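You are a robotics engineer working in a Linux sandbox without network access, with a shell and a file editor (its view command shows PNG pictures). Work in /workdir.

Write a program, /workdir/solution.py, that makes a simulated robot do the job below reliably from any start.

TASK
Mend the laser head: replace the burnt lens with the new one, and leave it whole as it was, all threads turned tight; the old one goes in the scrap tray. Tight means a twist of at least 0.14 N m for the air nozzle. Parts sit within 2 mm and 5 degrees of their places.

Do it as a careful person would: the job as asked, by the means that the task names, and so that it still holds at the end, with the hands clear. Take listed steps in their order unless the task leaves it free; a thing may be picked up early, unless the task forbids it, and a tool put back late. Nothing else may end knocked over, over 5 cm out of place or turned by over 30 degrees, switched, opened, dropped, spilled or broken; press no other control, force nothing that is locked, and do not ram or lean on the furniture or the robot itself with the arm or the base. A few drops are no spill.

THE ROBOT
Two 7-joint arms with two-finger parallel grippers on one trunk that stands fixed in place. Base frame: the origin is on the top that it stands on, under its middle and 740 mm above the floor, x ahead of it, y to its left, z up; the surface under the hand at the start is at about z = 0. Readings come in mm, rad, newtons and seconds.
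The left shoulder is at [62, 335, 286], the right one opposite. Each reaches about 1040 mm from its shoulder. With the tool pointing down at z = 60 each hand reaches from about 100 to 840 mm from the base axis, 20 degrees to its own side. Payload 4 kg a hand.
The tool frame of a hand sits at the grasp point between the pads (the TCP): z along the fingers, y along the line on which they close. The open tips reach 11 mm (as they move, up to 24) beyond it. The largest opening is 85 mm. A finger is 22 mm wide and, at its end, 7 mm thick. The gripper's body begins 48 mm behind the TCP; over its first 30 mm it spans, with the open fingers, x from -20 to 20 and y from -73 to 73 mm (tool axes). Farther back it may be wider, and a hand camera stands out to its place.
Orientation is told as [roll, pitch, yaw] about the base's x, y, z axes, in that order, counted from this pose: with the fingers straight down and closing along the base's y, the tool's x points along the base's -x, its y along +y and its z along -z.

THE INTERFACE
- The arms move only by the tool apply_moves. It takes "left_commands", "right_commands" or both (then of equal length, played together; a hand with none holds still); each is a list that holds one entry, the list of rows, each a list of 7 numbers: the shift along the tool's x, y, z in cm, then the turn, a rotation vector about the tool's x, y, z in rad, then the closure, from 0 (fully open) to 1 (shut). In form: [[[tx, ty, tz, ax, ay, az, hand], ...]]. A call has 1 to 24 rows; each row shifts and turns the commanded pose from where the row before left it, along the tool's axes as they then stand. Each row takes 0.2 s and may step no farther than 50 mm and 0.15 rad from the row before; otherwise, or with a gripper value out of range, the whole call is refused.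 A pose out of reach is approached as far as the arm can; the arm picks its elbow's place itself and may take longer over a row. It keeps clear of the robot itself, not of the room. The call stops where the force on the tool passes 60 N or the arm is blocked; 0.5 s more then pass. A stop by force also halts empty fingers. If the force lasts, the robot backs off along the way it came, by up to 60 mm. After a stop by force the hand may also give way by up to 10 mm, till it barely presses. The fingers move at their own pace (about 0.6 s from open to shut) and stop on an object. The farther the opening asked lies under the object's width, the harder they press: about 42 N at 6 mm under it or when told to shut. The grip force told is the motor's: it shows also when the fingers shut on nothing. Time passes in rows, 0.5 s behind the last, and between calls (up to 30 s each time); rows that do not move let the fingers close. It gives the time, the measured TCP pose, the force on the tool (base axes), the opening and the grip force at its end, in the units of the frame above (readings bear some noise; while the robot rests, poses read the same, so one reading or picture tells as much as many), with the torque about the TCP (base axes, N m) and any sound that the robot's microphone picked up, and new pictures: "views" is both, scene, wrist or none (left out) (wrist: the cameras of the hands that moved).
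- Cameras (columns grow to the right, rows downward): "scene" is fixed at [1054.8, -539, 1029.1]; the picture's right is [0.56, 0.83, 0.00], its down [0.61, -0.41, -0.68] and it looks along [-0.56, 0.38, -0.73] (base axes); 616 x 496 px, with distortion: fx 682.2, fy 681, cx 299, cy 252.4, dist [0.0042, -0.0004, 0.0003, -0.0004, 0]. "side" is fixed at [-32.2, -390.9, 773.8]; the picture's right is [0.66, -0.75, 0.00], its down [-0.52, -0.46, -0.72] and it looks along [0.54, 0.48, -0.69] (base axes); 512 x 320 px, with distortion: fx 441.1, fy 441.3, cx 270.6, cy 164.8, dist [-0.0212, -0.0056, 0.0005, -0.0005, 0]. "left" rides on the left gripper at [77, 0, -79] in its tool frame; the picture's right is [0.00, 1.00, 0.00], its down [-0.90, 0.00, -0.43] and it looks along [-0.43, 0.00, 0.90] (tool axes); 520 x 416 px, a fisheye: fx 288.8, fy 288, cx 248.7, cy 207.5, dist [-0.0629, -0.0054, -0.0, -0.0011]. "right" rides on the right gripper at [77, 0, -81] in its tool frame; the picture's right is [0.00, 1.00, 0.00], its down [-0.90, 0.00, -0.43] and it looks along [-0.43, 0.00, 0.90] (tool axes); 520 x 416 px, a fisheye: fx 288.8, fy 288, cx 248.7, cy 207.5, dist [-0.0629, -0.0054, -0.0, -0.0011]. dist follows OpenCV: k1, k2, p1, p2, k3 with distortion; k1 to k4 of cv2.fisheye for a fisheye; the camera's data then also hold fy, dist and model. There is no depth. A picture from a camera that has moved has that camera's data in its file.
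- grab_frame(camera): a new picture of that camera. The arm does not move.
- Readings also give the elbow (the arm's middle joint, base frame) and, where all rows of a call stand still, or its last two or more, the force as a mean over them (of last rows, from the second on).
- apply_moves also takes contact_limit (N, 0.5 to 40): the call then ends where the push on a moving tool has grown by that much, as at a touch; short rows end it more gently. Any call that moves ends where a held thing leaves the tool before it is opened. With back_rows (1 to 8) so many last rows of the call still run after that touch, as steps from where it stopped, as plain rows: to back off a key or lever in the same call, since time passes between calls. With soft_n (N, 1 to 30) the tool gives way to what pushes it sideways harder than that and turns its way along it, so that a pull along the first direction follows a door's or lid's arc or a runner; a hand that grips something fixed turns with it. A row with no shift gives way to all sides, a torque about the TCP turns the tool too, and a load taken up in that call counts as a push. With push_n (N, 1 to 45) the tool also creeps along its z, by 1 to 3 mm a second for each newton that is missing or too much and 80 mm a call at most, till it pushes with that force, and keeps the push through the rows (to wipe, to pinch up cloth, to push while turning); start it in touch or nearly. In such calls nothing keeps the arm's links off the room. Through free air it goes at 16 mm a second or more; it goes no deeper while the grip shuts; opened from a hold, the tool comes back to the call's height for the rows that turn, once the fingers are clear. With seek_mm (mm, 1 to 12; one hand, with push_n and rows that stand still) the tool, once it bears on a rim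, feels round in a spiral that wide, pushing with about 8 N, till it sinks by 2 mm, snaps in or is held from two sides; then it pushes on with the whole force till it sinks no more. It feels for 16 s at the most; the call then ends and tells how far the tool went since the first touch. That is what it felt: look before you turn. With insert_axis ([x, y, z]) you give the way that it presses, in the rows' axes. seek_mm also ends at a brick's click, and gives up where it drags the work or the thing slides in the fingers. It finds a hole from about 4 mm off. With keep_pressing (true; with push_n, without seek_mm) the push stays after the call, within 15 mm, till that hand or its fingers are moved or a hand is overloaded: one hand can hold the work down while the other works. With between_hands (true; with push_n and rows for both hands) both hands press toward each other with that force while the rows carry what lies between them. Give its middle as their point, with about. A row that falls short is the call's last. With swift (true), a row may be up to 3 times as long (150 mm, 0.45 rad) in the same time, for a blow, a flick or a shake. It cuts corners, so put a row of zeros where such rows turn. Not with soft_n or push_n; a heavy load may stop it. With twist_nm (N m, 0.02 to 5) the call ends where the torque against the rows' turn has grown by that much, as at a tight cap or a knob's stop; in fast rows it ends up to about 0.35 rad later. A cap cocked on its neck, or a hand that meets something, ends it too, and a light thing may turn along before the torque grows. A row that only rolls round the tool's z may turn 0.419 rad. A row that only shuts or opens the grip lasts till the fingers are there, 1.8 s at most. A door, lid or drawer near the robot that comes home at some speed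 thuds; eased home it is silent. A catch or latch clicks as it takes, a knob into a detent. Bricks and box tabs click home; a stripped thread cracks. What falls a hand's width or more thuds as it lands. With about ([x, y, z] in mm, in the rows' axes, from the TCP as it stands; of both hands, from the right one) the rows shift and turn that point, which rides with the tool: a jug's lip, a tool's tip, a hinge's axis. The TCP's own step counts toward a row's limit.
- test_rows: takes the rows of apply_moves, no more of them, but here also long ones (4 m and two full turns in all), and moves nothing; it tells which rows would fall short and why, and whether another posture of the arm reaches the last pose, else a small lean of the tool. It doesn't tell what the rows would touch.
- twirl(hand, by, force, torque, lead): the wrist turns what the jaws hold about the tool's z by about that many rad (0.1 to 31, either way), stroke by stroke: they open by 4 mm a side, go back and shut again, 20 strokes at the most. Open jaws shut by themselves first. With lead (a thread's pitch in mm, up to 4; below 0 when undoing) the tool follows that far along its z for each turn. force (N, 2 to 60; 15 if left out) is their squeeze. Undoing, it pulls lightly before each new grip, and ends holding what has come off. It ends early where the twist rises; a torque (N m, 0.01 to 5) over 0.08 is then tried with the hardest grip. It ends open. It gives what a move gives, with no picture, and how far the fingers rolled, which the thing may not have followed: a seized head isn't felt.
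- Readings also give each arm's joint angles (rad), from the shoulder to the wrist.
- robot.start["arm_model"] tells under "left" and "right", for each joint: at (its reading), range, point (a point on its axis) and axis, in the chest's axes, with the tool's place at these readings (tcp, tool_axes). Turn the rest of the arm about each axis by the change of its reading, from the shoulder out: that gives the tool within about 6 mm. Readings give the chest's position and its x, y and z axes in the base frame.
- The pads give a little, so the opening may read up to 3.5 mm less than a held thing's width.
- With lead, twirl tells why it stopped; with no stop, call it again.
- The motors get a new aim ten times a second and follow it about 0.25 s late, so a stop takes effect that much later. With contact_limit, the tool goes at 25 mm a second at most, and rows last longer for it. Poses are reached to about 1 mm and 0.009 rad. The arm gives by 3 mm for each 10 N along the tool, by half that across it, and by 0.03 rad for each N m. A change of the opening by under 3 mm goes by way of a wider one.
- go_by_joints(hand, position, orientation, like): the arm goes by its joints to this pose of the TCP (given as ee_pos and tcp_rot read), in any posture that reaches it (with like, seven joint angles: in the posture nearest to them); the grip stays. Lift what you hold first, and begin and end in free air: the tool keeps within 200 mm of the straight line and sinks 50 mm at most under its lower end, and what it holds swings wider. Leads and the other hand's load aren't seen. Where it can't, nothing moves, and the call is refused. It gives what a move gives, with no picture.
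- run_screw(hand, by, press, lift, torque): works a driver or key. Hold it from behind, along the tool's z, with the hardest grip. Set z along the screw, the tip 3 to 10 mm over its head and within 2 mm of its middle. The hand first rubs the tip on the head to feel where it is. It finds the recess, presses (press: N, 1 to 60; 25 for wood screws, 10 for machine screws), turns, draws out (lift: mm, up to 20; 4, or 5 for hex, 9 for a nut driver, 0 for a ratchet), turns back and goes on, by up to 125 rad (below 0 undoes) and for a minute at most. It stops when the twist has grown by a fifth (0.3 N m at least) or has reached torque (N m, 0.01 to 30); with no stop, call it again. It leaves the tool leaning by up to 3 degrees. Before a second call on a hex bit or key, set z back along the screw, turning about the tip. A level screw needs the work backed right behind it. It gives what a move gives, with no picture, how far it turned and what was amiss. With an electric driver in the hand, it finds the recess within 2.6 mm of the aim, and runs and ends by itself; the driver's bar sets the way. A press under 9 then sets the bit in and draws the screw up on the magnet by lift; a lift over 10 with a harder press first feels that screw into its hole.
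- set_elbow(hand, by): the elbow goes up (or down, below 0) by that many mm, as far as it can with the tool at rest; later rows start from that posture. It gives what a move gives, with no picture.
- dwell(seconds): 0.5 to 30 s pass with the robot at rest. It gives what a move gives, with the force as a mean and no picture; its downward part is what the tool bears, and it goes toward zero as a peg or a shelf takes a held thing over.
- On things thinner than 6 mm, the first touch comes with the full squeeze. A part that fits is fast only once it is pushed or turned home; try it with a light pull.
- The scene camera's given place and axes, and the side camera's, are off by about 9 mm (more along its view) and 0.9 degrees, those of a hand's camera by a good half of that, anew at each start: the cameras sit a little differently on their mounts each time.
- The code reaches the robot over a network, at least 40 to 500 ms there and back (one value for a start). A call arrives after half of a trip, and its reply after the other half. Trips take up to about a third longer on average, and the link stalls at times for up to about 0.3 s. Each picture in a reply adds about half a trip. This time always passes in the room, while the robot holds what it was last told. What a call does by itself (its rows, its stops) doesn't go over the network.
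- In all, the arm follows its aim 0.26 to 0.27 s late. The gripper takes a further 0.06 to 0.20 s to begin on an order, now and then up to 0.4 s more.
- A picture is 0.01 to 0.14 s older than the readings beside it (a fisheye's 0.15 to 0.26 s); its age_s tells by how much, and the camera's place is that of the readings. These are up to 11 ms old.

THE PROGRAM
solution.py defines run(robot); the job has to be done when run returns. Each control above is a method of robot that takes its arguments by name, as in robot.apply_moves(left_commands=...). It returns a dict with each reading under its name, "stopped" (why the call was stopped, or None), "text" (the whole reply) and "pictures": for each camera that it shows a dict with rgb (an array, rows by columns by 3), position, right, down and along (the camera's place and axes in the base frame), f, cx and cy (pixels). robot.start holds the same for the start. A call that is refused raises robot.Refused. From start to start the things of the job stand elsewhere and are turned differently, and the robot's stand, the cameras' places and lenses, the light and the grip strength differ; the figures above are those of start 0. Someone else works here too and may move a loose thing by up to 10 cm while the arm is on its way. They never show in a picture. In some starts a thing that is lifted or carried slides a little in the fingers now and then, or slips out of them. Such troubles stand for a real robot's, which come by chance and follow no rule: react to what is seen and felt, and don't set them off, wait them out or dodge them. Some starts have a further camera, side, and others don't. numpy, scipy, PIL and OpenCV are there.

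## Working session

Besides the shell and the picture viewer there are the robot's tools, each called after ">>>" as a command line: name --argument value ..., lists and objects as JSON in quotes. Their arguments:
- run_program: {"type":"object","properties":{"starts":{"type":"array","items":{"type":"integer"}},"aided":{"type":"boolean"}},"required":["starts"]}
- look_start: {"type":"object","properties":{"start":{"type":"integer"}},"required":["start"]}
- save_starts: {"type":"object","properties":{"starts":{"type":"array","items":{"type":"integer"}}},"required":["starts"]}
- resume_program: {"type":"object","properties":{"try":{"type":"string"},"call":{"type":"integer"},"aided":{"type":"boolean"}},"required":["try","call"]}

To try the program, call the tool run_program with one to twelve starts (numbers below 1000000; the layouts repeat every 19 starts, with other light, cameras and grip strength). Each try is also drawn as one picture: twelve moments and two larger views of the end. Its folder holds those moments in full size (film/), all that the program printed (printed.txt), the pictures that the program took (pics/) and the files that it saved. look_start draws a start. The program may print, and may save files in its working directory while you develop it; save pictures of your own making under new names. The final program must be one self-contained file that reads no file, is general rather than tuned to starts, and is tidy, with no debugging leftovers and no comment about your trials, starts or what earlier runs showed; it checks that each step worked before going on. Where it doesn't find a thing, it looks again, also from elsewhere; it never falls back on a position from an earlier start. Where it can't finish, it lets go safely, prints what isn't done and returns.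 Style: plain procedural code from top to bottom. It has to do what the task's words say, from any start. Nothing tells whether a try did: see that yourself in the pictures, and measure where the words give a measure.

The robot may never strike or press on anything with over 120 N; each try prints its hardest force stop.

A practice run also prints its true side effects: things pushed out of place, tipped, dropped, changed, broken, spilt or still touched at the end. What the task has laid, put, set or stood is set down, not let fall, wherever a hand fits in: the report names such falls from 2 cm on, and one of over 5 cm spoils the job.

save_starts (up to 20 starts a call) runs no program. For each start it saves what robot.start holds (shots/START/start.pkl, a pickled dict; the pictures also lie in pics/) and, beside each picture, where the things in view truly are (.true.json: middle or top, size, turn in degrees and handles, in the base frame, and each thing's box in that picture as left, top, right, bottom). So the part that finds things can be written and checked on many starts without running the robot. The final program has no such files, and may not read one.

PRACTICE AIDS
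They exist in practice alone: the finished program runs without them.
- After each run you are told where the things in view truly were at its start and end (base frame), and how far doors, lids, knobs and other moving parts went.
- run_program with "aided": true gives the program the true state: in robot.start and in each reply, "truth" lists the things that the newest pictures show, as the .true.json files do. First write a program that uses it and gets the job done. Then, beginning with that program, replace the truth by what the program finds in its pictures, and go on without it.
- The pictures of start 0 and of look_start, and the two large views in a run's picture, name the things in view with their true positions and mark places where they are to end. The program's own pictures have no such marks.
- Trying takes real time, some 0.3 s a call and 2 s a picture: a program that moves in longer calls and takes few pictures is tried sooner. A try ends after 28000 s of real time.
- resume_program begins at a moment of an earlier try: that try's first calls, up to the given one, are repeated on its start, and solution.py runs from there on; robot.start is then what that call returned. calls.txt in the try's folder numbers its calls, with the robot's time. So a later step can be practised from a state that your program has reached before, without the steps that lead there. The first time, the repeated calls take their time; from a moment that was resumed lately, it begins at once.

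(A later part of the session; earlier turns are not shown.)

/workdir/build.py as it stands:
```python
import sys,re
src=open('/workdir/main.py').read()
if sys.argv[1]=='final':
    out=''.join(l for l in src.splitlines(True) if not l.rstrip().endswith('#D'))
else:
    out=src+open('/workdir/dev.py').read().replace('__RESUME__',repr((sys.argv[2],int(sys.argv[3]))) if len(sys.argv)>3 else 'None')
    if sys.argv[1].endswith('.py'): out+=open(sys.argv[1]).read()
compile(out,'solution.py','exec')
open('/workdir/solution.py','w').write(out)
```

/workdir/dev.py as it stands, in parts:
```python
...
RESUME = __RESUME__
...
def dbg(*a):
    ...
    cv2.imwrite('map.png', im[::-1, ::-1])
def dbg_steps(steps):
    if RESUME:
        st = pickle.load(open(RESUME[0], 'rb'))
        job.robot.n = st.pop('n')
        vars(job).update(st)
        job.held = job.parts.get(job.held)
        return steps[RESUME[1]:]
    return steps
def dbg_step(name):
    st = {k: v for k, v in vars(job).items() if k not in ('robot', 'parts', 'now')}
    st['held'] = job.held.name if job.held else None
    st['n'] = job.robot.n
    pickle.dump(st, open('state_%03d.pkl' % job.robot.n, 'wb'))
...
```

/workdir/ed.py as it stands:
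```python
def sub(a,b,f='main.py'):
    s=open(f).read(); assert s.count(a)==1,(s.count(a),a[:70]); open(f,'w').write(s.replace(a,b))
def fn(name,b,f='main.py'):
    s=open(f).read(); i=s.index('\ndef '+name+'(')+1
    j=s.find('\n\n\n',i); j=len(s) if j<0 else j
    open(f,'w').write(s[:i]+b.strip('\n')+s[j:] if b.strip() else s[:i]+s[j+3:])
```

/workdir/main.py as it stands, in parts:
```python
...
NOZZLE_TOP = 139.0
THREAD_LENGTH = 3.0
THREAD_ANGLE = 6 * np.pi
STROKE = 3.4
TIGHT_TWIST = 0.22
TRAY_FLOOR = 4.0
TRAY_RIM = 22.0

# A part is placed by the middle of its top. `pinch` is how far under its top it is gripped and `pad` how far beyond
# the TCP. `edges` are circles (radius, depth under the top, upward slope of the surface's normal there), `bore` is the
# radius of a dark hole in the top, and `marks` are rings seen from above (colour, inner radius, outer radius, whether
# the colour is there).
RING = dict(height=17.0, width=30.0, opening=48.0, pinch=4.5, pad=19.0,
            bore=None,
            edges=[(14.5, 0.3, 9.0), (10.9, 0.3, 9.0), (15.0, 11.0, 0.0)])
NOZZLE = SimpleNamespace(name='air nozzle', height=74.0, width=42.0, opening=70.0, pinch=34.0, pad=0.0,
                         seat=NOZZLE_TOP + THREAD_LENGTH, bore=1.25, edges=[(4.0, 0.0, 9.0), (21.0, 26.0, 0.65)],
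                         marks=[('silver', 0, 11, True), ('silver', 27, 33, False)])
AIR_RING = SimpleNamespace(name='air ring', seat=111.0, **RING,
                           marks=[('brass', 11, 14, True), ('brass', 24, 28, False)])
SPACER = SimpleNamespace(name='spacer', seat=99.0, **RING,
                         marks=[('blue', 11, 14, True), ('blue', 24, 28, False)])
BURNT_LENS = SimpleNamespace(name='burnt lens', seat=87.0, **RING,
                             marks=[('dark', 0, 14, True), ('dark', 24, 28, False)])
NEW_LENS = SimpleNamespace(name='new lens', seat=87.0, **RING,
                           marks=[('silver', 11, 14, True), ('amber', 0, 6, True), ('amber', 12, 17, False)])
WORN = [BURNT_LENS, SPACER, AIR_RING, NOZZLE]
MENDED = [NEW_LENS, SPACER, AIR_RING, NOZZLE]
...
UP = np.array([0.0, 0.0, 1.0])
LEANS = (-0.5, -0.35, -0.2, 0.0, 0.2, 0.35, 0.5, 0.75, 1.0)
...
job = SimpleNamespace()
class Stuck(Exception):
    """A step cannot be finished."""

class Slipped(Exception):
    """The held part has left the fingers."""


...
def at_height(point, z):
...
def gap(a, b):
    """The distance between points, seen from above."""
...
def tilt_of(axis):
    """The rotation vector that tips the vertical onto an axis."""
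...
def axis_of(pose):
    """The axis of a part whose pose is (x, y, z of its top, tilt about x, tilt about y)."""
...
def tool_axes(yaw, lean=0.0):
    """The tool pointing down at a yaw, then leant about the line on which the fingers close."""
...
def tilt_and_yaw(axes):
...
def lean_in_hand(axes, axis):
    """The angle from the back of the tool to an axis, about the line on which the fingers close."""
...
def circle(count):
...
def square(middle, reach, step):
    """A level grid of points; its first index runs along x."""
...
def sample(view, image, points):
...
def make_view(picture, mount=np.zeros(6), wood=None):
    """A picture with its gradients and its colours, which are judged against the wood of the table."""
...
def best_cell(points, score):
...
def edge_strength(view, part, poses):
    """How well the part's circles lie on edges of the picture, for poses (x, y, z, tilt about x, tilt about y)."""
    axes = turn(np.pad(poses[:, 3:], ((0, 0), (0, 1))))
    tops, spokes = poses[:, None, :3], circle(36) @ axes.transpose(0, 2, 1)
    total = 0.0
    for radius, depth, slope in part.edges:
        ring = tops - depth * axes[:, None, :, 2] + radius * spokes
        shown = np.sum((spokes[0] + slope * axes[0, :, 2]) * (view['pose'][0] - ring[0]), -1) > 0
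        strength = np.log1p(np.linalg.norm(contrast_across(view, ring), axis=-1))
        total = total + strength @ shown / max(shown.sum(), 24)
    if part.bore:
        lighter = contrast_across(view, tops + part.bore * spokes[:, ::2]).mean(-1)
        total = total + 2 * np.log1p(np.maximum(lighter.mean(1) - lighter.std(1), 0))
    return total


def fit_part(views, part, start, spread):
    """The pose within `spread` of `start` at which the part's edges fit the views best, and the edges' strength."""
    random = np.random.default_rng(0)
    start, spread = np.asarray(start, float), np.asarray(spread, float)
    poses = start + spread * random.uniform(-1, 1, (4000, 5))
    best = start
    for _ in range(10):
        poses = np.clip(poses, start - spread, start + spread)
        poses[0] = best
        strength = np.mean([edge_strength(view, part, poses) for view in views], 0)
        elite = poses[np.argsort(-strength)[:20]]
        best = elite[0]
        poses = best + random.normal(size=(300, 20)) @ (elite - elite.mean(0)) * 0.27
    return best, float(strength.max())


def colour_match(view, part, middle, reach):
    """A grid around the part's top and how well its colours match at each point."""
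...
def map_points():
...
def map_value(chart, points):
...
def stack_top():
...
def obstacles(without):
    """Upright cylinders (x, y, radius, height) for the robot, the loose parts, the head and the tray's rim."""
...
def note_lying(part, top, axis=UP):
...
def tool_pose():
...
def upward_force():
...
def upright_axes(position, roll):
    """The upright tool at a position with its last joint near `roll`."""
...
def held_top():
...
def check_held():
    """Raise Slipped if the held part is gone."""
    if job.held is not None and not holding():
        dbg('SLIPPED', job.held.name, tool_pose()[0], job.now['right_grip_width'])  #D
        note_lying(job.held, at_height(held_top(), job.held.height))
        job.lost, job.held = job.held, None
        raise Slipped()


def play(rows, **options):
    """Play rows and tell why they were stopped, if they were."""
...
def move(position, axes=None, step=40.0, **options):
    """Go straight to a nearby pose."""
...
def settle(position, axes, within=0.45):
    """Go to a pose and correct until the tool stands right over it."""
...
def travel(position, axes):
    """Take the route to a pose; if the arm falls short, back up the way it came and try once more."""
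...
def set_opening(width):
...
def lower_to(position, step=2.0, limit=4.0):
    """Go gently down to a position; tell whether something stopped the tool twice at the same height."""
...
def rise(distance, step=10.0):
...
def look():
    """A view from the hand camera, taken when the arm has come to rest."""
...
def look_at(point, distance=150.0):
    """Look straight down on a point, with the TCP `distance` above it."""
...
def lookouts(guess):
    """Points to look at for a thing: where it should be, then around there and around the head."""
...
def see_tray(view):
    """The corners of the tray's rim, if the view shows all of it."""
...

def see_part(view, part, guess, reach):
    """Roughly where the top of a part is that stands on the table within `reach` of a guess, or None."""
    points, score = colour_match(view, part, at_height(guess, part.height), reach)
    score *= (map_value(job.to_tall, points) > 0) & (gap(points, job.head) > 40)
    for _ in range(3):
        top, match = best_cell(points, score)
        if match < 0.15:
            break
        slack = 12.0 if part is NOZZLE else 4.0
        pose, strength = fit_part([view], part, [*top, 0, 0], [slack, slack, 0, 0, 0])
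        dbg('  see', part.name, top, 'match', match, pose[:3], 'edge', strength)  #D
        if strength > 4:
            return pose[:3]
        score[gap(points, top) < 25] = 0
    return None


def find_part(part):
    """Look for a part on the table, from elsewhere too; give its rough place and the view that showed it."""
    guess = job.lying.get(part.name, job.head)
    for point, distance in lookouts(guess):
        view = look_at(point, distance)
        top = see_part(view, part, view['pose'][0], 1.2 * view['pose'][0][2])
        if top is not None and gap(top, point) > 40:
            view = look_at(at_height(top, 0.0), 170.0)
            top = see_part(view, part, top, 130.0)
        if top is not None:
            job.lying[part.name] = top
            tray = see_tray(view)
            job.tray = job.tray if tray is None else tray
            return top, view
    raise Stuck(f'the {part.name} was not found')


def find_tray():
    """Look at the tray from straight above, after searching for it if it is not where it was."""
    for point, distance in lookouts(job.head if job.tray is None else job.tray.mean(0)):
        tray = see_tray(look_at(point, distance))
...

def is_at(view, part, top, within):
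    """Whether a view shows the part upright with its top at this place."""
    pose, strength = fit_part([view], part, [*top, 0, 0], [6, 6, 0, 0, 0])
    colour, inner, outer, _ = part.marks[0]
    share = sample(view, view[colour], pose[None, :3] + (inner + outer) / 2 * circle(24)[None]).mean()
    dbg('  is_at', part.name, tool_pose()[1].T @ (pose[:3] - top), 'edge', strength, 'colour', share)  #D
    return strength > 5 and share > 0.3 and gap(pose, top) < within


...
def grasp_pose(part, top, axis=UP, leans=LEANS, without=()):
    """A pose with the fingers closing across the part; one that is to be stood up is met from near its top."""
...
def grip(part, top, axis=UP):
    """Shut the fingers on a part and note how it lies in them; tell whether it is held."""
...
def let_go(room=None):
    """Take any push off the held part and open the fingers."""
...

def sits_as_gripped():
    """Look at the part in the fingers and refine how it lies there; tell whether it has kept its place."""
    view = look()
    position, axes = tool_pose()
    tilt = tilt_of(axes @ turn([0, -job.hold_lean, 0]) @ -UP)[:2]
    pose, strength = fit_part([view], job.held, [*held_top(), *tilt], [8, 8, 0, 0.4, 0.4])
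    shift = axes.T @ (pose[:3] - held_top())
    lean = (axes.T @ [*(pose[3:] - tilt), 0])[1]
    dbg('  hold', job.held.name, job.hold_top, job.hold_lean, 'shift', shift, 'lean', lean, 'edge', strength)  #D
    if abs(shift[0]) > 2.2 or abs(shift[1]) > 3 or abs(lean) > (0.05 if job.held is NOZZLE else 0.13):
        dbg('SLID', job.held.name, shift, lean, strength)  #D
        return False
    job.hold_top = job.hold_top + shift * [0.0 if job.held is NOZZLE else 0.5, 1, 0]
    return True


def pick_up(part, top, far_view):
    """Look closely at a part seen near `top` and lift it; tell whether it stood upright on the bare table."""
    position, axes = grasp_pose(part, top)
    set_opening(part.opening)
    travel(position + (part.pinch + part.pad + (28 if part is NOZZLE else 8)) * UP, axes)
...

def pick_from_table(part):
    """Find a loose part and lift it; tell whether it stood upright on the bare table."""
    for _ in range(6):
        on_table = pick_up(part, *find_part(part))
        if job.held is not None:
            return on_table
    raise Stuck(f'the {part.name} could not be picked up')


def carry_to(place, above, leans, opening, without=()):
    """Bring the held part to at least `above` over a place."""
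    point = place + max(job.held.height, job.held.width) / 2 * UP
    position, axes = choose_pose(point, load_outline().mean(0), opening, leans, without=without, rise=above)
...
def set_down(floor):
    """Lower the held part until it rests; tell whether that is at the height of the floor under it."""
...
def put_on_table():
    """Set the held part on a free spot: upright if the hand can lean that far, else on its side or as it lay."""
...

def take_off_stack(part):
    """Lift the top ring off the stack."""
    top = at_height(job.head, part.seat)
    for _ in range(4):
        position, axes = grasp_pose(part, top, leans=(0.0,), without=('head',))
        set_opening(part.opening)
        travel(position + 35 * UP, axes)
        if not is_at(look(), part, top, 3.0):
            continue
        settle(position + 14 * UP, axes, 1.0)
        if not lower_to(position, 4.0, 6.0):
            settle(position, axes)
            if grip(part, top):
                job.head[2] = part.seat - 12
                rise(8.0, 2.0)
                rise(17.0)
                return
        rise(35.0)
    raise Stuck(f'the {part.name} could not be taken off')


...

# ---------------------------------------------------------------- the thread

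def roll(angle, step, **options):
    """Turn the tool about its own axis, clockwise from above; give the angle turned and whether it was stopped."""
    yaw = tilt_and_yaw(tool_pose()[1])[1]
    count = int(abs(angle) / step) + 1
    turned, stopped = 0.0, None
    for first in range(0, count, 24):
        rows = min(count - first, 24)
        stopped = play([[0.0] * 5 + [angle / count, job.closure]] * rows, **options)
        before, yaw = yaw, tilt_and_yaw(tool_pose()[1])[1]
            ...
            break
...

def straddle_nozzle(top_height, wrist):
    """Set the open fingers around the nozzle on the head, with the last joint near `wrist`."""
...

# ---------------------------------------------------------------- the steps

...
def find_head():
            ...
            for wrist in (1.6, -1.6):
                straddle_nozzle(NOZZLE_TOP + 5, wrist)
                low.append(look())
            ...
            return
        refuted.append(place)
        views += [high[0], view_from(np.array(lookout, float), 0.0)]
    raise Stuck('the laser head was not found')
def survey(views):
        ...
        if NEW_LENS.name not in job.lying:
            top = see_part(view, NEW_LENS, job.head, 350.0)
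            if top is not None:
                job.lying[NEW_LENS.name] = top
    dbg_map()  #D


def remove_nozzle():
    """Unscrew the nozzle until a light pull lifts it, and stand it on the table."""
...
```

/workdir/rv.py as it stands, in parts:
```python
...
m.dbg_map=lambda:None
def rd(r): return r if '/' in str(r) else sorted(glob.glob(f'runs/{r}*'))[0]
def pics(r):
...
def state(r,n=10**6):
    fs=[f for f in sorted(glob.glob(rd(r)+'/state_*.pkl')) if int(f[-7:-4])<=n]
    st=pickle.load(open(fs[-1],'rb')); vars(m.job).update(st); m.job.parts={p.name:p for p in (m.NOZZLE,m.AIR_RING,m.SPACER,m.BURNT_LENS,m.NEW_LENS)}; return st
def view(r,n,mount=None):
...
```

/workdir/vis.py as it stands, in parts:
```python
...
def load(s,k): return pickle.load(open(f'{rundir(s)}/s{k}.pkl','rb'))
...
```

```bash
cd /workdir && grep -h "two views\|is_at\|  see \| hold [abns]" runs/021_start7/log.txt runs/021_start12/log.txt | grep -v "see air nozzle" | cut -c1-150 | head -n 62
```

```text
  42   see new lens [379.68 209.01  17.  ] match 0.989 [379.99 209.44  17.  ] edge 8.582
  83   hold air nozzle [  0.   0. -34.] 0.000 shift [0.95 0.63 0.01] lean -0.023 edge 12.418
  92   is_at air ring [ 0.71  0.06 -0.  ] edge 9.533 colour 0.593
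 102   hold air ring [-0.5 -0.  14.3] -0.002 shift [-1.21 -0.11  0.01] lean -0.002 edge 8.048
 111   is_at spacer [-0.07  0.31 -0.  ] edge 9.023 colour 1.000
 122   hold spacer [ 0.24  0.   14.7 ] -0.002 shift [ 0.01 -0.11 -0.  ] lean -0.018 edge 7.952
 131   is_at burnt lens [-0.06 -0.1   0.  ] edge 8.183 colour 1.000
 152   see new lens [380.93 209.43  17.  ] match 0.997 [381.64 208.99  17.  ] edge 6.744
 157   two views [381.34 208.9   15.7   -0.04  -0.02] 7.176 match 0.989
 168   hold new lens [ 0.66 -0.   14.  ] -0.004 shift [-1.48  0.16  0.  ] lean 0.058 edge 8.646
 180   is_at new lens [ 0.41 -0.28 -0.  ] edge 9.014 colour 1.000
 184   see spacer [364.14 -35.88  17.  ] match 0.978 [363.32 -35.23  17.  ] edge 6.777
 189   two views [363.28 -35.18  16.63  -0.02  -0.01] 7.773 match 1.000
 198   hold spacer [-0.59 -0.   15.7 ] 0.003 shift [-0.6   0.06 -0.  ] lean 0.019 edge 8.129
 207   is_at spacer [-0.13 -0.04 -0.  ] edge 9.069 colour 1.000
 211   see air ring [331.21 125.53  17.  ] match 1.000 [330.82 125.21  17.  ] edge 6.053
 217   two views [330.82 125.03  15.48   0.04   0.03] 7.723 match 1.000
 226   hold air ring [-0.12 -0.   14.6 ] 0.000 shift [-0.39 -0.09 -0.  ] lean -0.029 edge 8.987
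 234   is_at air ring [-0.16 -0.72 -0.  ] edge 8.833 colour 1.000
 247   two views [195.14 150.18  72.64  -0.02  -0.02] 8.513 match 0.720
 257   hold air nozzle [  0.37  -0.   -34.1 ] 0.004 shift [ 0.01 -0.67  0.  ] lean -0.002 edge 11.123
 306   is_at air nozzle [ 0.06  0.1  -0.  ] edge 13.490 colour 0.398
  42   see new lens [497.14 -16.63  17.  ] match 0.999 [496.42 -17.36  17.  ] edge 6.028
  80   hold air nozzle [  0.   0. -34.] -0.007 shift [ 0.41 -0.23 -0.  ] lean -0.021 edge 11.074
  89   is_at air ring [-0.11  0.34 -0.  ] edge 7.941 colour 1.000
 100   hold air ring [ 0.04  0.   15.3 ] -0.000 shift [-0.39 -0.55 -0.  ] lean -0.012 edge 7.739
 109   is_at spacer [0.12 0.33 0.  ] edge 7.895 colour 1.000
 119   hold spacer [-0.28  0.   15.4 ] 0.003 shift [-0.09  0.47 -0.  ] lean 0.041 edge 7.789
 128   is_at burnt lens [-0.1   0.21 -0.  ] edge 7.129 colour 1.000
 148   see new lens [495.98 -17.66  17.  ] match 1.000 [496.   -16.91  17.  ] edge 6.419
 153   two views [495.95 -16.9   14.5   -0.04   0.06] 6.616 match 0.994
 163   hold new lens [ 0.32  0.   13.9 ] -0.002 shift [-0.28  0.45  0.  ] lean 0.056 edge 7.853
 174   is_at new lens [ 0.75  0.16 -0.  ] edge 8.174 colour 1.000
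 178   see spacer [448.34 -67.46  17.  ] match 0.991 [448.16 -67.97  17.  ] edge 6.404
 183   two views [448.15 -67.77  15.52   0.04   0.04] 7.249 match 0.996
 192   hold spacer [ 0.04  0.   14.7 ] 0.007 shift [-0.54  0.58 -0.  ] lean 0.043 edge 7.965
 202   is_at spacer [ 0.08 -0.36  0.  ] edge 8.325 colour 1.000
 206   see air ring [ 642.89 -152.51   17.  ] match 1.000 [ 643.42 -152.83   17.  ] edge 6.065
 211   two views [ 643.43 -152.49   16.84    0.     -0.05] 7.263 match 1.000
 220   hold air ring [-0.27  0.   15.3 ] 0.002 shift [ 0.19 -0.39 -0.  ] lean 0.028 edge 7.677
 227   is_at air ring [ 0.26 -0.77  0.  ] edge 8.114 colour 1.000
 240   two views [ 511.74 -132.96   71.     -0.45    0.18] 4.703 match 0.585
 252   hold air nozzle [ -7.14  -0.   -32.68] -0.203 shift [ 6.36  1.12 -1.27] lean -0.462 edge 5.730
 269   two views [ 516.67 -111.72   76.11    0.45   -0.38] 4.290 match 0.805
 290   two views [507.66 -52.08  74.82  -0.23  -0.43] 4.267 match 0.000
 303   two views [497.08 -51.24  73.56   0.44   0.4 ] 4.082 match 0.000
 316   two views [496.65 -50.65  74.59   0.34   0.3 ] 4.206 match 0.000
 329   two views [495.63 -51.42  78.64   0.33  -0.32] 4.291 match 0.000
 342   two views [496.3  -51.21  74.47   0.45   0.36] 4.187 match 0.000
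```

```bash
cd /workdir && cat > e3.py <<'EOF'
from ed import *
s=open('main.py').read()
i=s.index("# A part is placed by the middle"); j=s.index("WORN = [")
s=s[:i]+'''# A part is placed by the middle of its top. `pinch` is how far under its top it is gripped and `pad` how far beyond
# the TCP. `profile` gives depths under the top and the radii there. `edges` are circles (radius, depth, upward slope
# of the surface's normal), `bore` is the radius of a dark hole in the top, and `edge` the least strength with which
# they show. `marks` are rings seen from above (colour, inner radius, outer radius, whether the colour is there).
RING = dict(height=17.0, width=30.0, opening=48.0, pinch=4.5, pad=19.0, profile=([0, 12, 12.1, 17], [15, 15, 10, 10]),
            edges=[(14.5, 0.3, 9.0), (10.9, 0.3, 9.0), (15.0, 11.0, 0.0)], bore=None, edge=4.0)
OVERTURNED_RING = SimpleNamespace(edges=[(14.5, 5.3, 9.0), (7.6, 0.3, 9.0), (15.0, 16.0, 0.0)], bore=None)
NOZZLE = SimpleNamespace(name='air nozzle', height=74.0, width=42.0, opening=70.0, pinch=34.0, pad=0.0,
                         profile=([0, 26, 74], [4, 21, 21]), edges=[(4.0, 0.0, 9.0), (21.0, 26.0, 0.65)], bore=1.25,
                         edge=6.8, seat=NOZZLE_TOP + THREAD_LENGTH, colour='silver', marks=[('wood', 0, 4, False)])
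AIR_RING = SimpleNamespace(name='air ring', seat=111.0, colour='brass', **RING,
                           marks=[('brass', 11, 14, True), ('brass', 24, 28, False)])
SPACER = SimpleNamespace(name='spacer', seat=99.0, colour='blue', **RING,
                         marks=[('blue', 11, 14, True), ('blue', 24, 28, False)])
BURNT_LENS = SimpleNamespace(name='burnt lens', seat=87.0, colour='dark', **RING,
                             marks=[('dark', 11, 14, True), ('dark', 0, 9, True), ('dark', 24, 28, False)])
NEW_LENS = SimpleNamespace(name='new lens', seat=87.0, colour='silver', **RING,
                           marks=[('silver', 11, 14, True), ('amber', 0, 6, True), ('amber', 12, 17, False)])
'''+s[j:]
open('main.py','w').write(s)
sub('''class Slipped(Exception):
    """The held part has left the fingers."""''','''class Mishap(Exception):
    """A part is not where it should be."""''')
sub('''"""Raise Slipped if''','''"""Raise Mishap if''')
sub("raise Slipped()", "raise Mishap()")
sub("""(view['pose'][0] - ring[0]), -1) > 0""", """(view['pose'][0] - ring), -1) > 0""")
sub("total = total + strength @ shown / max(shown.sum(), 24)", "total = total + (strength * shown).sum(1) / np.maximum(shown.sum(1), 24)")
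sub("random.uniform(-1, 1, (4000, 5))", "random.uniform(-1, 1, (3000 * np.count_nonzero(spread), 5))")
fn('see_part', '''
def in_the_open(view, part, points):
    """Which points lie over the table with no other known thing in the line of sight."""
    camera, cylinders = view['pose'][0], obstacles((part.name,))
    cylinders = cylinders[cylinders[:, 2] > 8]
    free = map_value(job.to_tall, points) > 0
    for z in range(10, int(stack_top()), 12):
        on_ray = points + (camera - points) * (z - points[..., 2:]) / (camera[2] - points[..., 2:])
        for cylinder in cylinders[cylinders[:, 3] > z]:
            free &= gap(on_ray, cylinder) > cylinder[2] - 8
    return free


def see_standing(view, part, points, match):
    """The best pose of an upright part among points that match its colours, its edge strength and its match."""
    likely = np.argsort(-match.ravel())[:min((match > 0.15).sum(), 30000)]
    points, match = points.reshape(-1, 3)[likely], match.ravel()[likely]
    if not len(likely):
        return None, 0.0, 0.0
    score = match * edge_strength(view, part, np.pad(points, ((0, 0), (0, 2))))
    found = []
    for _ in range(3):
        index = score.argmax()
        found.append((*fit_part([view], part, [*points[index], 0, 0], [2, 2, 0, 0, 0]), match[index]))
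        score[gap(points, points[index]) < 5] = 0
    return max(found, key=lambda option: option[1] * np.sqrt(option[2]))


def see_fallen(view, part, middle, reach):
    """The best pose of a part on its side, and how well its outline from above matches there."""
    points = square(at_height(middle, part.width / 2), reach + 48, 1.5)
    colour = sample(view, view[part.colour], points)
    other = sample(view, 1 - view[part.colour], points)
    allowed = in_the_open(view, part, points) & (gap(points, middle) <= reach)
    cells, found = square(np.zeros(3), part.height / 2 + 15.5, 1.5), []
    for axis in circle(36):
        radius = np.interp(part.height / 2 - cells @ axis, *part.profile, left=-1, right=-1)
        body = np.abs(np.cross(axis, cells)[..., 2]) <= radius
        around = ndimage.binary_dilation(body, iterations=4) & ~body
        match = cv2.filter2D(colour, -1, body / body.sum()) * cv2.filter2D(other, -1, around / around.sum())
        place, match = best_cell(points, match * allowed)
        found.append((np.array([*(place + part.height / 2 * axis), *tilt_of(axis)[:2]]), match))
    return max(found, key=lambda option: option[1])


def see_part(view, part, middle, reach):
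    """The rough pose of a part that stands or lies on the table within `reach` of a point, or None."""
    points, match = colour_match(view, part, at_height(middle, part.height), reach)
    pose, strength, match = see_standing(view, part, points, match * in_the_open(view, part, points))
    dbg('  see', part.name, pose, 'edge', strength, 'match', match)  #D
    if strength < max(part.edge, 5.5) or (match < 0.8 and part is not NOZZLE):
        fallen, outline = see_fallen(view, part, middle, reach)
        dbg('  fallen', fallen, outline)  #D
        if outline > 0.6:
            return fallen
    return pose if strength > part.edge else None
''')
fn('find_part', '''
def find_part(part):
    """Look for a part on the table, from elsewhere too; give its rough pose and a view from straight above it."""
    for point, distance in lookouts(job.lying.get(part.name, job.head)):
        view = look_at(point, distance)
        pose = see_part(view, part, view['pose'][0], min(1.2 * view['pose'][0][2], 360))
        for _ in range(3):
            if pose is None:
                break
            note_lying(part, pose[:3], axis_of(pose))
            if gap(job.lying[part.name], point) < 25 and distance < 200:
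                tray = see_tray(view)
                job.tray = job.tray if tray is None else tray
                return pose, view
            point, distance = at_height(job.lying[part.name], 0.0), 170.0
            view = look_at(point, distance)
            pose = see_part(view, part, point, 130.0)
        job.lying.pop(part.name, None)
    raise Stuck(f'the {part.name} was not found')
''')
fn('is_at', '''
def is_at(view, part, top, within):
    """Whether a view shows the part upright with its top at this place."""
    pose, strength = fit_part([view], part, [*top, 0, 0], [6, 6, 0, 0, 0])
    share = sample(view, view[part.colour], pose[None, :3] + 12.5 * circle(24)[None]).mean()
    dbg('  is_at', part.name, tool_pose()[1].T @ (pose[:3] - top), 'edge', strength, 'colour', share)  #D
    return strength > part.edge + 1 and (share > 0.3 or part is NOZZLE) and gap(pose, top) < within
''')
fn('sits_as_gripped', '''
def sits_as_gripped():
    """Look at the part in the fingers and note how it lies there; tell whether it has kept its place."""
    view = look()
    part, (position, axes) = job.held, tool_pose()
    start = np.array([*held_top(), *tilt_of(axes @ job.hold_axis)[:2]])
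    pose, strength = fit_part([view], part, start, [8, 8, 0, 0.4, 0.4])
    shift = axes.T @ (pose - start)[:3]
    lean = lean_in_hand(axes, axis_of(pose)) - lean_in_hand(axes, axis_of(start))
    dbg('  hold', part.name, job.hold_top, 'shift', shift, 'lean', lean, 'edge', strength)  #D
    if (strength > part.edge + 1 and abs(shift[0]) < 2.2 and abs(shift[1]) < 3
            and abs(lean) < (0.05 if part is NOZZLE else 0.13)):
        job.hold_top = job.hold_top + shift * [0.0 if part is NOZZLE else 0.5, 1, 0]
        return True
    if part is NOZZLE:
        pose, strength = fit_part([view], part, start - [0, 0, 16, 0, 0], [8, 8, 20, 0.3, 0.3])
        job.hold_top, job.hold_axis = axes.T @ (pose[:3] - position), axes.T @ axis_of(pose)
    dbg('SLID', part.name, shift, lean, strength, job.hold_top, job.hold_axis)  #D
    return False
''')
fn('pick_up', '''
def look_closely(part, top, far_view, slack, without=()):
    """The pose of a part whose top is seen near `top` from far, within `slack` of that height, or None."""
    position, axes = grasp_pose(part, top, without=without)
    set_opening(part.opening)
    travel(position + (part.pinch + part.pad + slack + (20 if part is NOZZLE else 2)) * UP, axes)
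    views = [far_view, look()]
    pose, strength = fit_part(views, part, [*top, 0, 0], [4, 4, slack, 0.45, 0.45])
    match = colour_match(views[1], part, pose[:3], 8.0)[1].max()
    dbg('  two views', pose, strength, 'match', match)  #D
    if part is not NOZZLE:
        other, rival = fit_part(views, OVERTURNED_RING, [*top, 0, 0], [4, 4, slack, 0.2, 0.2])
        dbg('  overturned', other, rival)  #D
        if match > 0.1 and (pose[2] < part.height - 4 or rival > strength + 0.5):
            return np.array([*other[:2], other[2] - part.height, np.pi, 0.0])
    if match < 0.1 or strength < part.edge:
        return None
    if np.linalg.norm(pose[3:]) > 0.14:
        return pose
    for height in (part.height, part.seat):
        if abs(pose[2] - height + 1) < 2.5:
            pose[2] = height
    return fit_part(views[1:], part, [*pose[:3], 0, 0], [3, 3, 0, 0, 0])[0]


def pick_up(part, pose, without=()):
    """Grip a part that lies loose and lift it; tell whether it is held."""
    top, axis = pose[:3], axis_of(pose)
    position, axes = tool_pose()
    if axis[2] == 1 and gap(position, top) < 25:
        position = top - part.pinch * UP - part.pad * axes[:, 2]
    else:
        position, axes = grasp_pose(part, top, axis, without=without)
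        set_opening(part.opening)
        travel(position + (part.height + 20) * UP, axes)
    settle(at_height(position, tool_pose()[0][2]), axes, 1.0)
    if lower_to(position, 5.0, 6.0):
        rise(2.0)
    else:
        settle(position, axes, 0.7)
    if tool_pose()[0][2] < position[2] + 12 and grip(part, top, axis):
        job.lying.pop(part.name, None)
        return True
    rise(50.0)
    return False
''')
fn('pick_from_table', '''
def pick_from_table(part):
    """Find a loose part and lift it; tell whether it stood upright on the bare table."""
    for _ in range(6):
        pose, view = find_part(part)
        if axis_of(pose)[2] == 1:
            pose = look_closely(part, pose[:3] + 2 * UP, view, 8.0)
        if pose is not None and pick_up(part, pose):
            rise(25.0)
            return axis_of(pose)[2] == 1 and pose[2] == part.height
    raise Stuck(f'the {part.name} could not be picked up')
''')
s=open('main.py').read()
i=s.index("def take_off_stack("); j=s.index("# ---------------------------------------------------------------- the thread")
s=s[:i]+'''def lift_off_stack():
    """Draw the gripped top part straight up until it is clear of the rest."""
    part = job.stack.pop()
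    rise(8.0, 2.0)
    for _ in range(2):
        rise(max(stack_top() + 15 - (held_top()[2] - part.height), 0), 5.0)
        if part is not NOZZLE or sits_as_gripped():
            break


def grip_top_ring():
    part = job.stack[-1]
    top = at_height(job.head, part.seat)
    position, axes = grasp_pose(part, top, leans=(0.0,), without=('head',))
    set_opening(part.opening)
    travel(position + 35 * UP, axes)
    if is_at(look(), part, top, 3.0):
        settle(position + 14 * UP, axes, 1.0)
        if not lower_to(position, 4.0, 6.0):
            settle(position, axes)
            if grip(part, top):
                return
    raise Mishap()


def put_on_head():
    """Lower the held part into its seat and let go; tell whether it went in."""
    part = job.held
    top = at_height(job.head, part.seat)
    depth = stack_top() - (part.seat - part.height)
    if part is NOZZLE:
        rise(30.0)
        if not sits_as_gripped():
            return False
    axes = carry_to(top - part.height * UP, depth + 16, [lean_in_hand(np.eye(3), job.hold_axis)], part.opening, ('head',))
    for _ in range(3):
        if not sits_as_gripped():
            break
        position = top - axes @ job.hold_top
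        settle(position + (depth + 3) * UP, axes)
        dbg('  above', held_top() - top)  #D
        for _ in range(2):
            lower_to(position - 3 * UP)
            dbg('  down', held_top() - top, job.now['right_wrist_force'])  #D
            if held_top()[2] < top[2] + 1.3:
                break
        else:
            play([[0.0] * 6 + [job.closure]] * 2, push_n=8, seek_mm=3, insert_axis=[float(v) for v in axes.T @ -UP])
            dbg('SEEK', part.name, held_top() - top, job.now['right_wrist_force'], job.now['text'][-200:])  #D
        if held_top()[2] < top[2] + 1.3:
            let_go()
            job.stack.append(part)
            return True
        move(at_height(tool_pose()[0], position[2] + depth + 12), step=4.0)
    return False


'''+s[j:]
i=s.index("def remove_nozzle(")
s=s[:i]+'''def take_stock():
    """After a mishap, see what is still on the head, take off what sits there askew, and find what has fallen."""
    set_opening(RING['opening'])
    rise(30.0)
    if job.lost is not None:
        job.stack.append(job.lost)
    job.lost = None
    while job.stack:
        part = job.stack[-1]
        seat = at_height(job.head, part.seat)
        view = look_at(seat, 110.0)
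        slack = 22.0 if part is NOZZLE else 8.0
        pose, strength, match = see_standing(view, part, *colour_match(view, part, seat + (slack - 4) * UP, 18.0))
        dbg('ON HEAD', part.name, pose, strength, match)  #D
        if strength < part.edge - 0.5 or match < 0.4:
            job.missing.append(job.stack.pop())
            continue
        job.lying.pop(part.name, None)
        pose = look_closely(part, pose[:3], view, slack, ('head',))
        if pose is None:
            job.missing.append(job.stack.pop())
        elif axis_of(pose)[2] == 1 and gap(pose, seat) < 2 and -5 < pose[2] - seat[2] < 1.5:
            break
        elif pick_up(part, pose, ('head',)):
            lift_off_stack()
            put_on_table()
        else:
            raise Mishap()
    while job.missing:
        find_part(job.missing[-1])
        job.missing.pop()
    job.in_doubt = False


def take_off_top():
    """Take the top part off the head; the burnt lens stays in the hand, the others are stood on the table."""
    if job.stack[-1] is NOZZLE:
        unscrew_nozzle()
    else:
        grip_top_ring()
    lift_off_stack()
    if job.held is not BURNT_LENS:
        put_on_table()


def scrap_burnt_lens():
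    """Lay the burnt lens in the middle of the tray and see that it lies there."""
    if job.held is None:
        pick_from_table(BURNT_LENS)
    find_tray()
    carry_to(at_height(job.tray.mean(0), TRAY_FLOOR), 25.0, LEANS, BURNT_LENS.width + 10)
    if not set_down(TRAY_FLOOR):
        rise(30.0)
        return
    note_lying(BURNT_LENS, held_top())
    let_go(10.0)
    rise(50.0)
    find_part(BURNT_LENS)
    inside = cv2.pointPolygonTest(job.tray[:, :2].astype(np.float32), job.lying[BURNT_LENS.name][:2], True)
    dbg('  inside', inside)  #D
    job.scrapped = inside > 12


def fit_next_part():
    """Take the next part from the table and seat it. A grip that is in doubt is taken anew from the table."""
    part = MENDED[len(job.stack)]
    if not pick_from_table(part):
        put_on_table()
    elif put_on_head():
        if part is not NOZZLE:
            rise(32.0)
            if not is_at(look(), part, at_height(job.head, part.seat), 2.5):
                raise Mishap()
    else:
        put_on_table()
        job.misses += 1
        if job.misses % 2 == 0 and job.stack:
            raise Mishap()


def tighten_nozzle():
    """Run the nozzle down its thread until the twist shows that it is tight. One that sits wrong is taken off."""
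    for _ in range(12):
        grip_nozzle(STROKE / 2)
        left = job.undone - 1.5
        angle, step = (min(left, STROKE), 0.4) if left > 0.5 else (STROKE - 1, 0.1)
        if turn_nozzle(angle, step, twist_nm=0.1) and turns_tight():
            break
    dbg('undone', job.undone)  #D
    seated = job.now['right_torque'][2] > TIGHT_TWIST and job.undone < 2.5
    job.undone = 0.0 if seated else job.undone
    let_go()
    rise(75.0)
    job.tight = seated and is_at(look(), NOZZLE, job.head, 2.0)
    if not job.tight:
        take_off_top()
        raise Mishap()


def steps_left():
    """What remains to be done, going by what is on the head and in the tray."""
    worn = job.stack[::-1] if BURNT_LENS in job.stack else []
    steps = [('find the laser head', find_head)] if job.head is None else []
    if job.in_doubt:
        steps.append(('see where the parts are', take_stock))
    steps += [(f'take the {part.name} off', take_off_top) for part in worn]
    if not job.scrapped:
        steps.append(('put the burnt lens in the scrap tray', scrap_burnt_lens))
    steps += [(f'fit the {part.name}', fit_next_part) for part in MENDED[len(job.stack) - len(worn):]]
    if not job.tight:
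        steps.append(('turn the air nozzle tight', tighten_nozzle))
    return steps


def clear_hand():
    """Put down what is still held, open the fingers and lift the hand away."""
    try:
        if job.held is not None and job.held not in job.stack:
            put_on_table()
    except (Mishap, Stuck, job.robot.Refused):
        lower_to(at_height(tool_pose()[0], 20.0), 5.0)
    if job.held is not None:
        let_go()
    rise(max(240 - tool_pose()[0][2], 0), 30.0)


def run(robot):
    vars(job).update(robot=robot, now=dict(robot.start), closure=0.0, mount=np.zeros(6), wood_tone=None,
                     bare=np.zeros(map_points().shape[:2], bool), head=None, tray=None, lying={}, held=None,
                     stack=list(WORN), undone=0.0, scrapped=False, tight=False,
                     in_doubt=False, lost=None, missing=[], misses=0)
    dbg_resume()  #D
    for _ in range(MOST_STEPS):
        if not steps_left():
            break
        name, step = steps_left()[0]
        try:
            dbg_step(name)  #D
            step()
        except Mishap:
            dbg('MISHAP', name)  #D
            job.in_doubt = True
        except (Stuck, robot.Refused) as trouble:
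            print(f'Could not {name}: {trouble}.')
            break
    clear_hand()
    undone = '; '.join(name for name, _ in steps_left())
    print(f'Not done: {undone}.' if undone else 'The laser head is mended.')
'''
i=s.index("def roll("); j=s.index("# ---------------------------------------------------------------- the steps")
s=s[:i]+s[i:s.index("def straddle_nozzle(")]+'''def nozzle_top():
    return at_height(job.head, NOZZLE_TOP + THREAD_LENGTH * np.clip(job.undone / THREAD_ANGLE, 0, 1))


def straddle_nozzle(top, wrist):
    """Set the open fingers around the nozzle on the head, with the last joint near `wrist`."""
    position = top - NOZZLE.pinch * UP
    job.held = None
    set_opening(NOZZLE.opening)
    if np.linalg.norm(tool_pose()[0] - position) > 12:
        axes = upright_axes(position, wrist)
        travel(top + 35 * UP, axes)
        settle(top + 25 * UP, axes, 1.0)
        if lower_to(position, 8.0, 8.0):
            raise Stuck('the fingers did not get around the air nozzle')
    else:
        roll(np.clip(job.now['right_joint angles'][6] - wrist, -STROKE, STROKE), 0.4)
    settle(position, tool_axes(tilt_and_yaw(tool_pose()[1])[1]), 0.7)


def grip_nozzle(wrist):
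    straddle_nozzle(nozzle_top(), wrist)
    if not grip(NOZZLE, nozzle_top()):
        raise Mishap()


def turn_nozzle(angle, step, **options):
    """Turn the gripped nozzle and keep count of it; tell whether the turn was stopped."""
    turned, stopped = roll(angle, step, **options)
    job.undone -= turned
    return stopped


def comes_off():
    """Pull lightly at the nozzle; tell whether it rose freely."""
    position, free = tool_pose()[0], upward_force()
    move(position + 8 * UP, step=1.0, contact_limit=6)
    dbg('  pull', tool_pose()[0] - position, job.now['right_wrist_force'], job.now['stopped'])  #D
    if tool_pose()[0][2] > position[2] + 6 and upward_force() > free - 4:
        return True
    move(position)
    return False


def unscrew_nozzle():
    """Undo the nozzle until a light pull lifts it; it stays in the fingers."""
    for _ in range(16):
        grip_nozzle(-STROKE / 2)
        left = THREAD_ANGLE + 0.4 - job.undone
        if job.undone < 1:
            turn_nozzle(-0.6, 0.1)
            stopped = turn_nozzle(0.6 - STROKE, 0.4)
        elif left > STROKE + 0.5:
            stopped = turn_nozzle(-STROKE, 0.4, twist_nm=0.15)
        else:
            stopped = turn_nozzle(-np.clip(left, 0.8, STROKE), 0.15, twist_nm=0.12)
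        if (stopped or job.undone > THREAD_ANGLE) and comes_off():
            job.hold_top, job.undone = np.array([0.0, 0.0, -NOZZLE.pinch]), THREAD_ANGLE
            return
    raise Stuck('the air nozzle did not come off')


def turns_tight():
    """Go on turning in small steps; tell whether the twist came up to a tight thread's."""
    for _ in range(16):
        if job.now['right_torque'][2] > TIGHT_TWIST:
            return True
        turn_nozzle(0.04, 0.05)
    return False


'''+s[j:]
open('main.py','w').write(s)
sub("straddle_nozzle(NOZZLE_TOP + 5, wrist)", "straddle_nozzle(tip + 5 * UP, wrist)")
sub("""            top = see_part(view, NEW_LENS, job.head, 350.0)
            if top is not None:
                job.lying[NEW_LENS.name] = top
""", """            pose = see_part(view, NEW_LENS, job.head, 350.0)
            if pose is not None and axis_of(pose)[2] == 1:
                note_lying(NEW_LENS, pose[:3])
""")
sub("TRAY_RIM = 22.0\n", "TRAY_RIM = 22.0\nMOST_STEPS = 60\n")
sub("""        refuted.append(place)
""", """        job.head = None
        refuted.append(place)
""")
sub('''def dbg_steps(steps):
    if RESUME:
        st = pickle.load(open(RESUME[0], 'rb'))
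        job.robot.n = st.pop('n')
        vars(job).update(st)
        job.held = job.parts.get(job.held)
        return steps[RESUME[1]:]
    return steps
def dbg_step(name):
    st = {k: v for k, v in vars(job).items() if k not in ('robot', 'parts', 'now')}
    st['held'] = job.held.name if job.held else None
''','''PARTS = {p.name: p for p in WORN + MENDED}
def dbg_resume():
    if RESUME:
        st = pickle.load(open(RESUME[0], 'rb'))
        job.robot.n = st.pop('n')
        vars(job).update(st)
        job.held, job.lost = PARTS.get(job.held), PARTS.get(job.lost)
        job.stack, job.missing = [PARTS[n] for n in job.stack], [PARTS[n] for n in job.missing]
def dbg_step(name):
    st = {k: v for k, v in vars(job).items() if k not in ('robot', 'now')}
    for k in ('held', 'lost'): st[k] = st[k] and st[k].name
    for k in ('stack', 'missing'): st[k] = [p.name for p in st[k]]
''','dev.py')
sub("repr((sys.argv[2],int(sys.argv[3]))) if len(sys.argv)>3 else 'None'", "repr((sys.argv[2],)) if len(sys.argv)>2 else 'None'", 'build.py')
sub("vars(m.job).update(st); m.job.parts={p.name:p for p in (m.NOZZLE,m.AIR_RING,m.SPACER,m.BURNT_LENS,m.NEW_LENS)}; return st",
    "vars(m.job).update(st); m.job.stack=[PARTS[n] for n in st.get('stack',[])]; m.job.held=PARTS.get(st['held']); m.job.lying={k:(v if len(v)==4 else [*v[:2],15,v[2]]) for k,v in st['lying'].items()}; return st",'rv.py')
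sub("def rd(r)", "PARTS={p.name:p for p in m.WORN+m.MENDED}\ndef rd(r)", 'rv.py')
EOF
python e3.py && cat > t7.py <<'EOF'
from rv import *
import time
m.dbg=lambda *a:L.append(' '.join(str(round(float(x),2) if isinstance(x,(float,np.floating)) else x) for x in a))
rec=pickle.load(open('runs/026_start7/rec.pkl','rb'))
st=state('runs/021_start7',148); m.job.lying={}
for r in rec:
    if r['k'] in (1,2): continue
    v=m.make_view(r['pic'],st['mount'],st['wood_tone']); L=[]; t=time.time()
    p=m.see_part(v,PARTS[r['part']],v['pose'][0],min(1.2*v['pose'][0][2],360))
    print(r['part'],r['tag'],r['k'],r['truth']['centre'],r['axis'][:2],'->',None if p is None else (p[:3]-PARTS[r['part']].height/2*m.axis_of(p),m.axis_of(p)),[l.split(']')[-1] for l in L],round(time.time()-t,1))
print()
state('runs/021_start12',230); m.job.stack=m.MENDED[:3]
for n in (231,235,260,264,281,285,294,298):
    v=view('runs/021_start12',n); L=[]; m.job.stack=m.MENDED[:3]; t=time.time()
    p=m.see_part(v,m.NOZZLE,v['pose'][0],300); print(n,p,[l.split(']')[-1] for l in L],round(time.time()-t,1))
EOF
python t7.py 2>&1 | sed 's/array//g'
```

```text
air nozzle side 0 [204.0, 149.0, 21.0] [ 0.17 -0.98] -> (([194.59, 162.59,  37.  ]), ([0., 0., 1.])) [' edge 7.21 match 1.0'] 1.7
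air nozzle side 3 [204.0, 149.0, 21.0] [ 0.17 -0.98] -> (([-93.34,  89.04,  37.  ]), ([0., 0., 1.])) [' edge 8.23 match 1.0'] 1.9
new lens side 0 [332.0, 55.0, 15.0] [-0.5   0.86] -> (([331.23,  54.35,  15.  ]), ([-0.5 ,  0.87,  0.  ])) ['  see new lens None edge 0.0 match 0.0', ' 0.85'] 2.0
new lens side 3 [332.0, 55.0, 15.0] [-0.5   0.86] -> (([331.79,  55.98,  15.  ]), ([-0.5 ,  0.87,  0.  ])) ['  see new lens None edge 0.0 match 0.0', ' 0.86'] 2.3
spacer side 0 [360.0, -41.0, 15.0] [-0. -1.] -> (([360.31, -41.46,  15.  ]), ([-0., -1.,  0.])) [' edge 5.44 match 0.53', ' 0.84'] 2.2
spacer side 3 [360.0, -41.0, 15.0] [-0. -1.] -> (([360.5 , -40.36,  15.  ]), ([-0., -1.,  0.])) [' edge 6.51 match 0.49', ' 0.82'] 2.3
air ring side 0 [452.0, -92.0, 15.0] [-0.34 -0.94] -> (([452.2 , -91.73,  15.  ]), ([-0.34, -0.94,  0.  ])) [' edge 4.56 match 0.57', ' 0.89'] 2.5
air ring side 3 [452.0, -92.0, 15.0] [-0.34 -0.94] -> (([451.34, -91.09,  15.  ]), ([-0.34, -0.94,  0.  ])) [' edge 5.67 match 0.59', ' 0.88'] 2.6
new lens down 0 [332.0, 124.0, 9.0] [ 0.03 -0.06] -> (([ 356.21, -134.02,   15.  ]), ([-0.98, -0.17,  0.  ])) [' edge 4.91 match 1.0', ' 0.71'] 2.2
new lens down 3 [332.0, 124.0, 9.0] [ 0.03 -0.06] -> (([ 165.53, -106.99,   15.  ]), ([ 0.77, -0.64,  0.  ])) [' edge 4.97 match 1.0', ' 0.67'] 2.5
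spacer down 0 [363.0, -36.0, 9.0] [ 0.03 -0.06] -> (([363.14, -34.41,   8.5 ]), ([0., 0., 1.])) [' edge 5.3 match 0.96', ' 0.54'] 2.2
spacer down 3 [363.0, -36.0, 9.0] [ 0.03 -0.06] -> (([365.01, -34.4 ,   8.5 ]), ([0., 0., 1.])) [' edge 6.31 match 0.94'] 0.9
air ring down 0 [330.0, -103.0, 9.0] [-0.   -0.07] -> (([ 329.49, -102.34,    8.5 ]), ([0., 0., 1.])) [' edge 4.64 match 1.0', ' 0.57'] 1.8
air ring down 3 [330.0, -103.0, 9.0] [-0.   -0.07] -> (([329.11, -99.2 ,   8.5 ]), ([0., 0., 1.])) [' edge 5.55 match 0.98'] 0.9

231 [ 505.03 -155.8    74.      0.      0.  ] [' edge 10.57 match 1.0'] 1.4
235 [ 504.85 -155.74   74.      0.      0.  ] [' edge 8.87 match 1.0'] 1.3
260 [533.04  71.53  74.     0.     0.  ] [' edge 7.34 match 1.0'] 1.8
264 [527.72  84.59  74.     0.     0.  ] [' edge 7.77 match 1.0'] 1.4
281 [ 436.54 -105.36   74.      0.      0.  ] [' edge 7.85 match 1.0'] 1.6
285 [492.59  61.75  74.     0.     0.  ] [' edge 7.67 match 1.0'] 1.7
294 [ 436.96 -105.78   74.      0.      0.  ] [' edge 11.59 match 1.0'] 1.5
298 [ 436.93 -105.69   74.      0.      0.  ] [' edge 10.53 match 1.0'] 1.6
```

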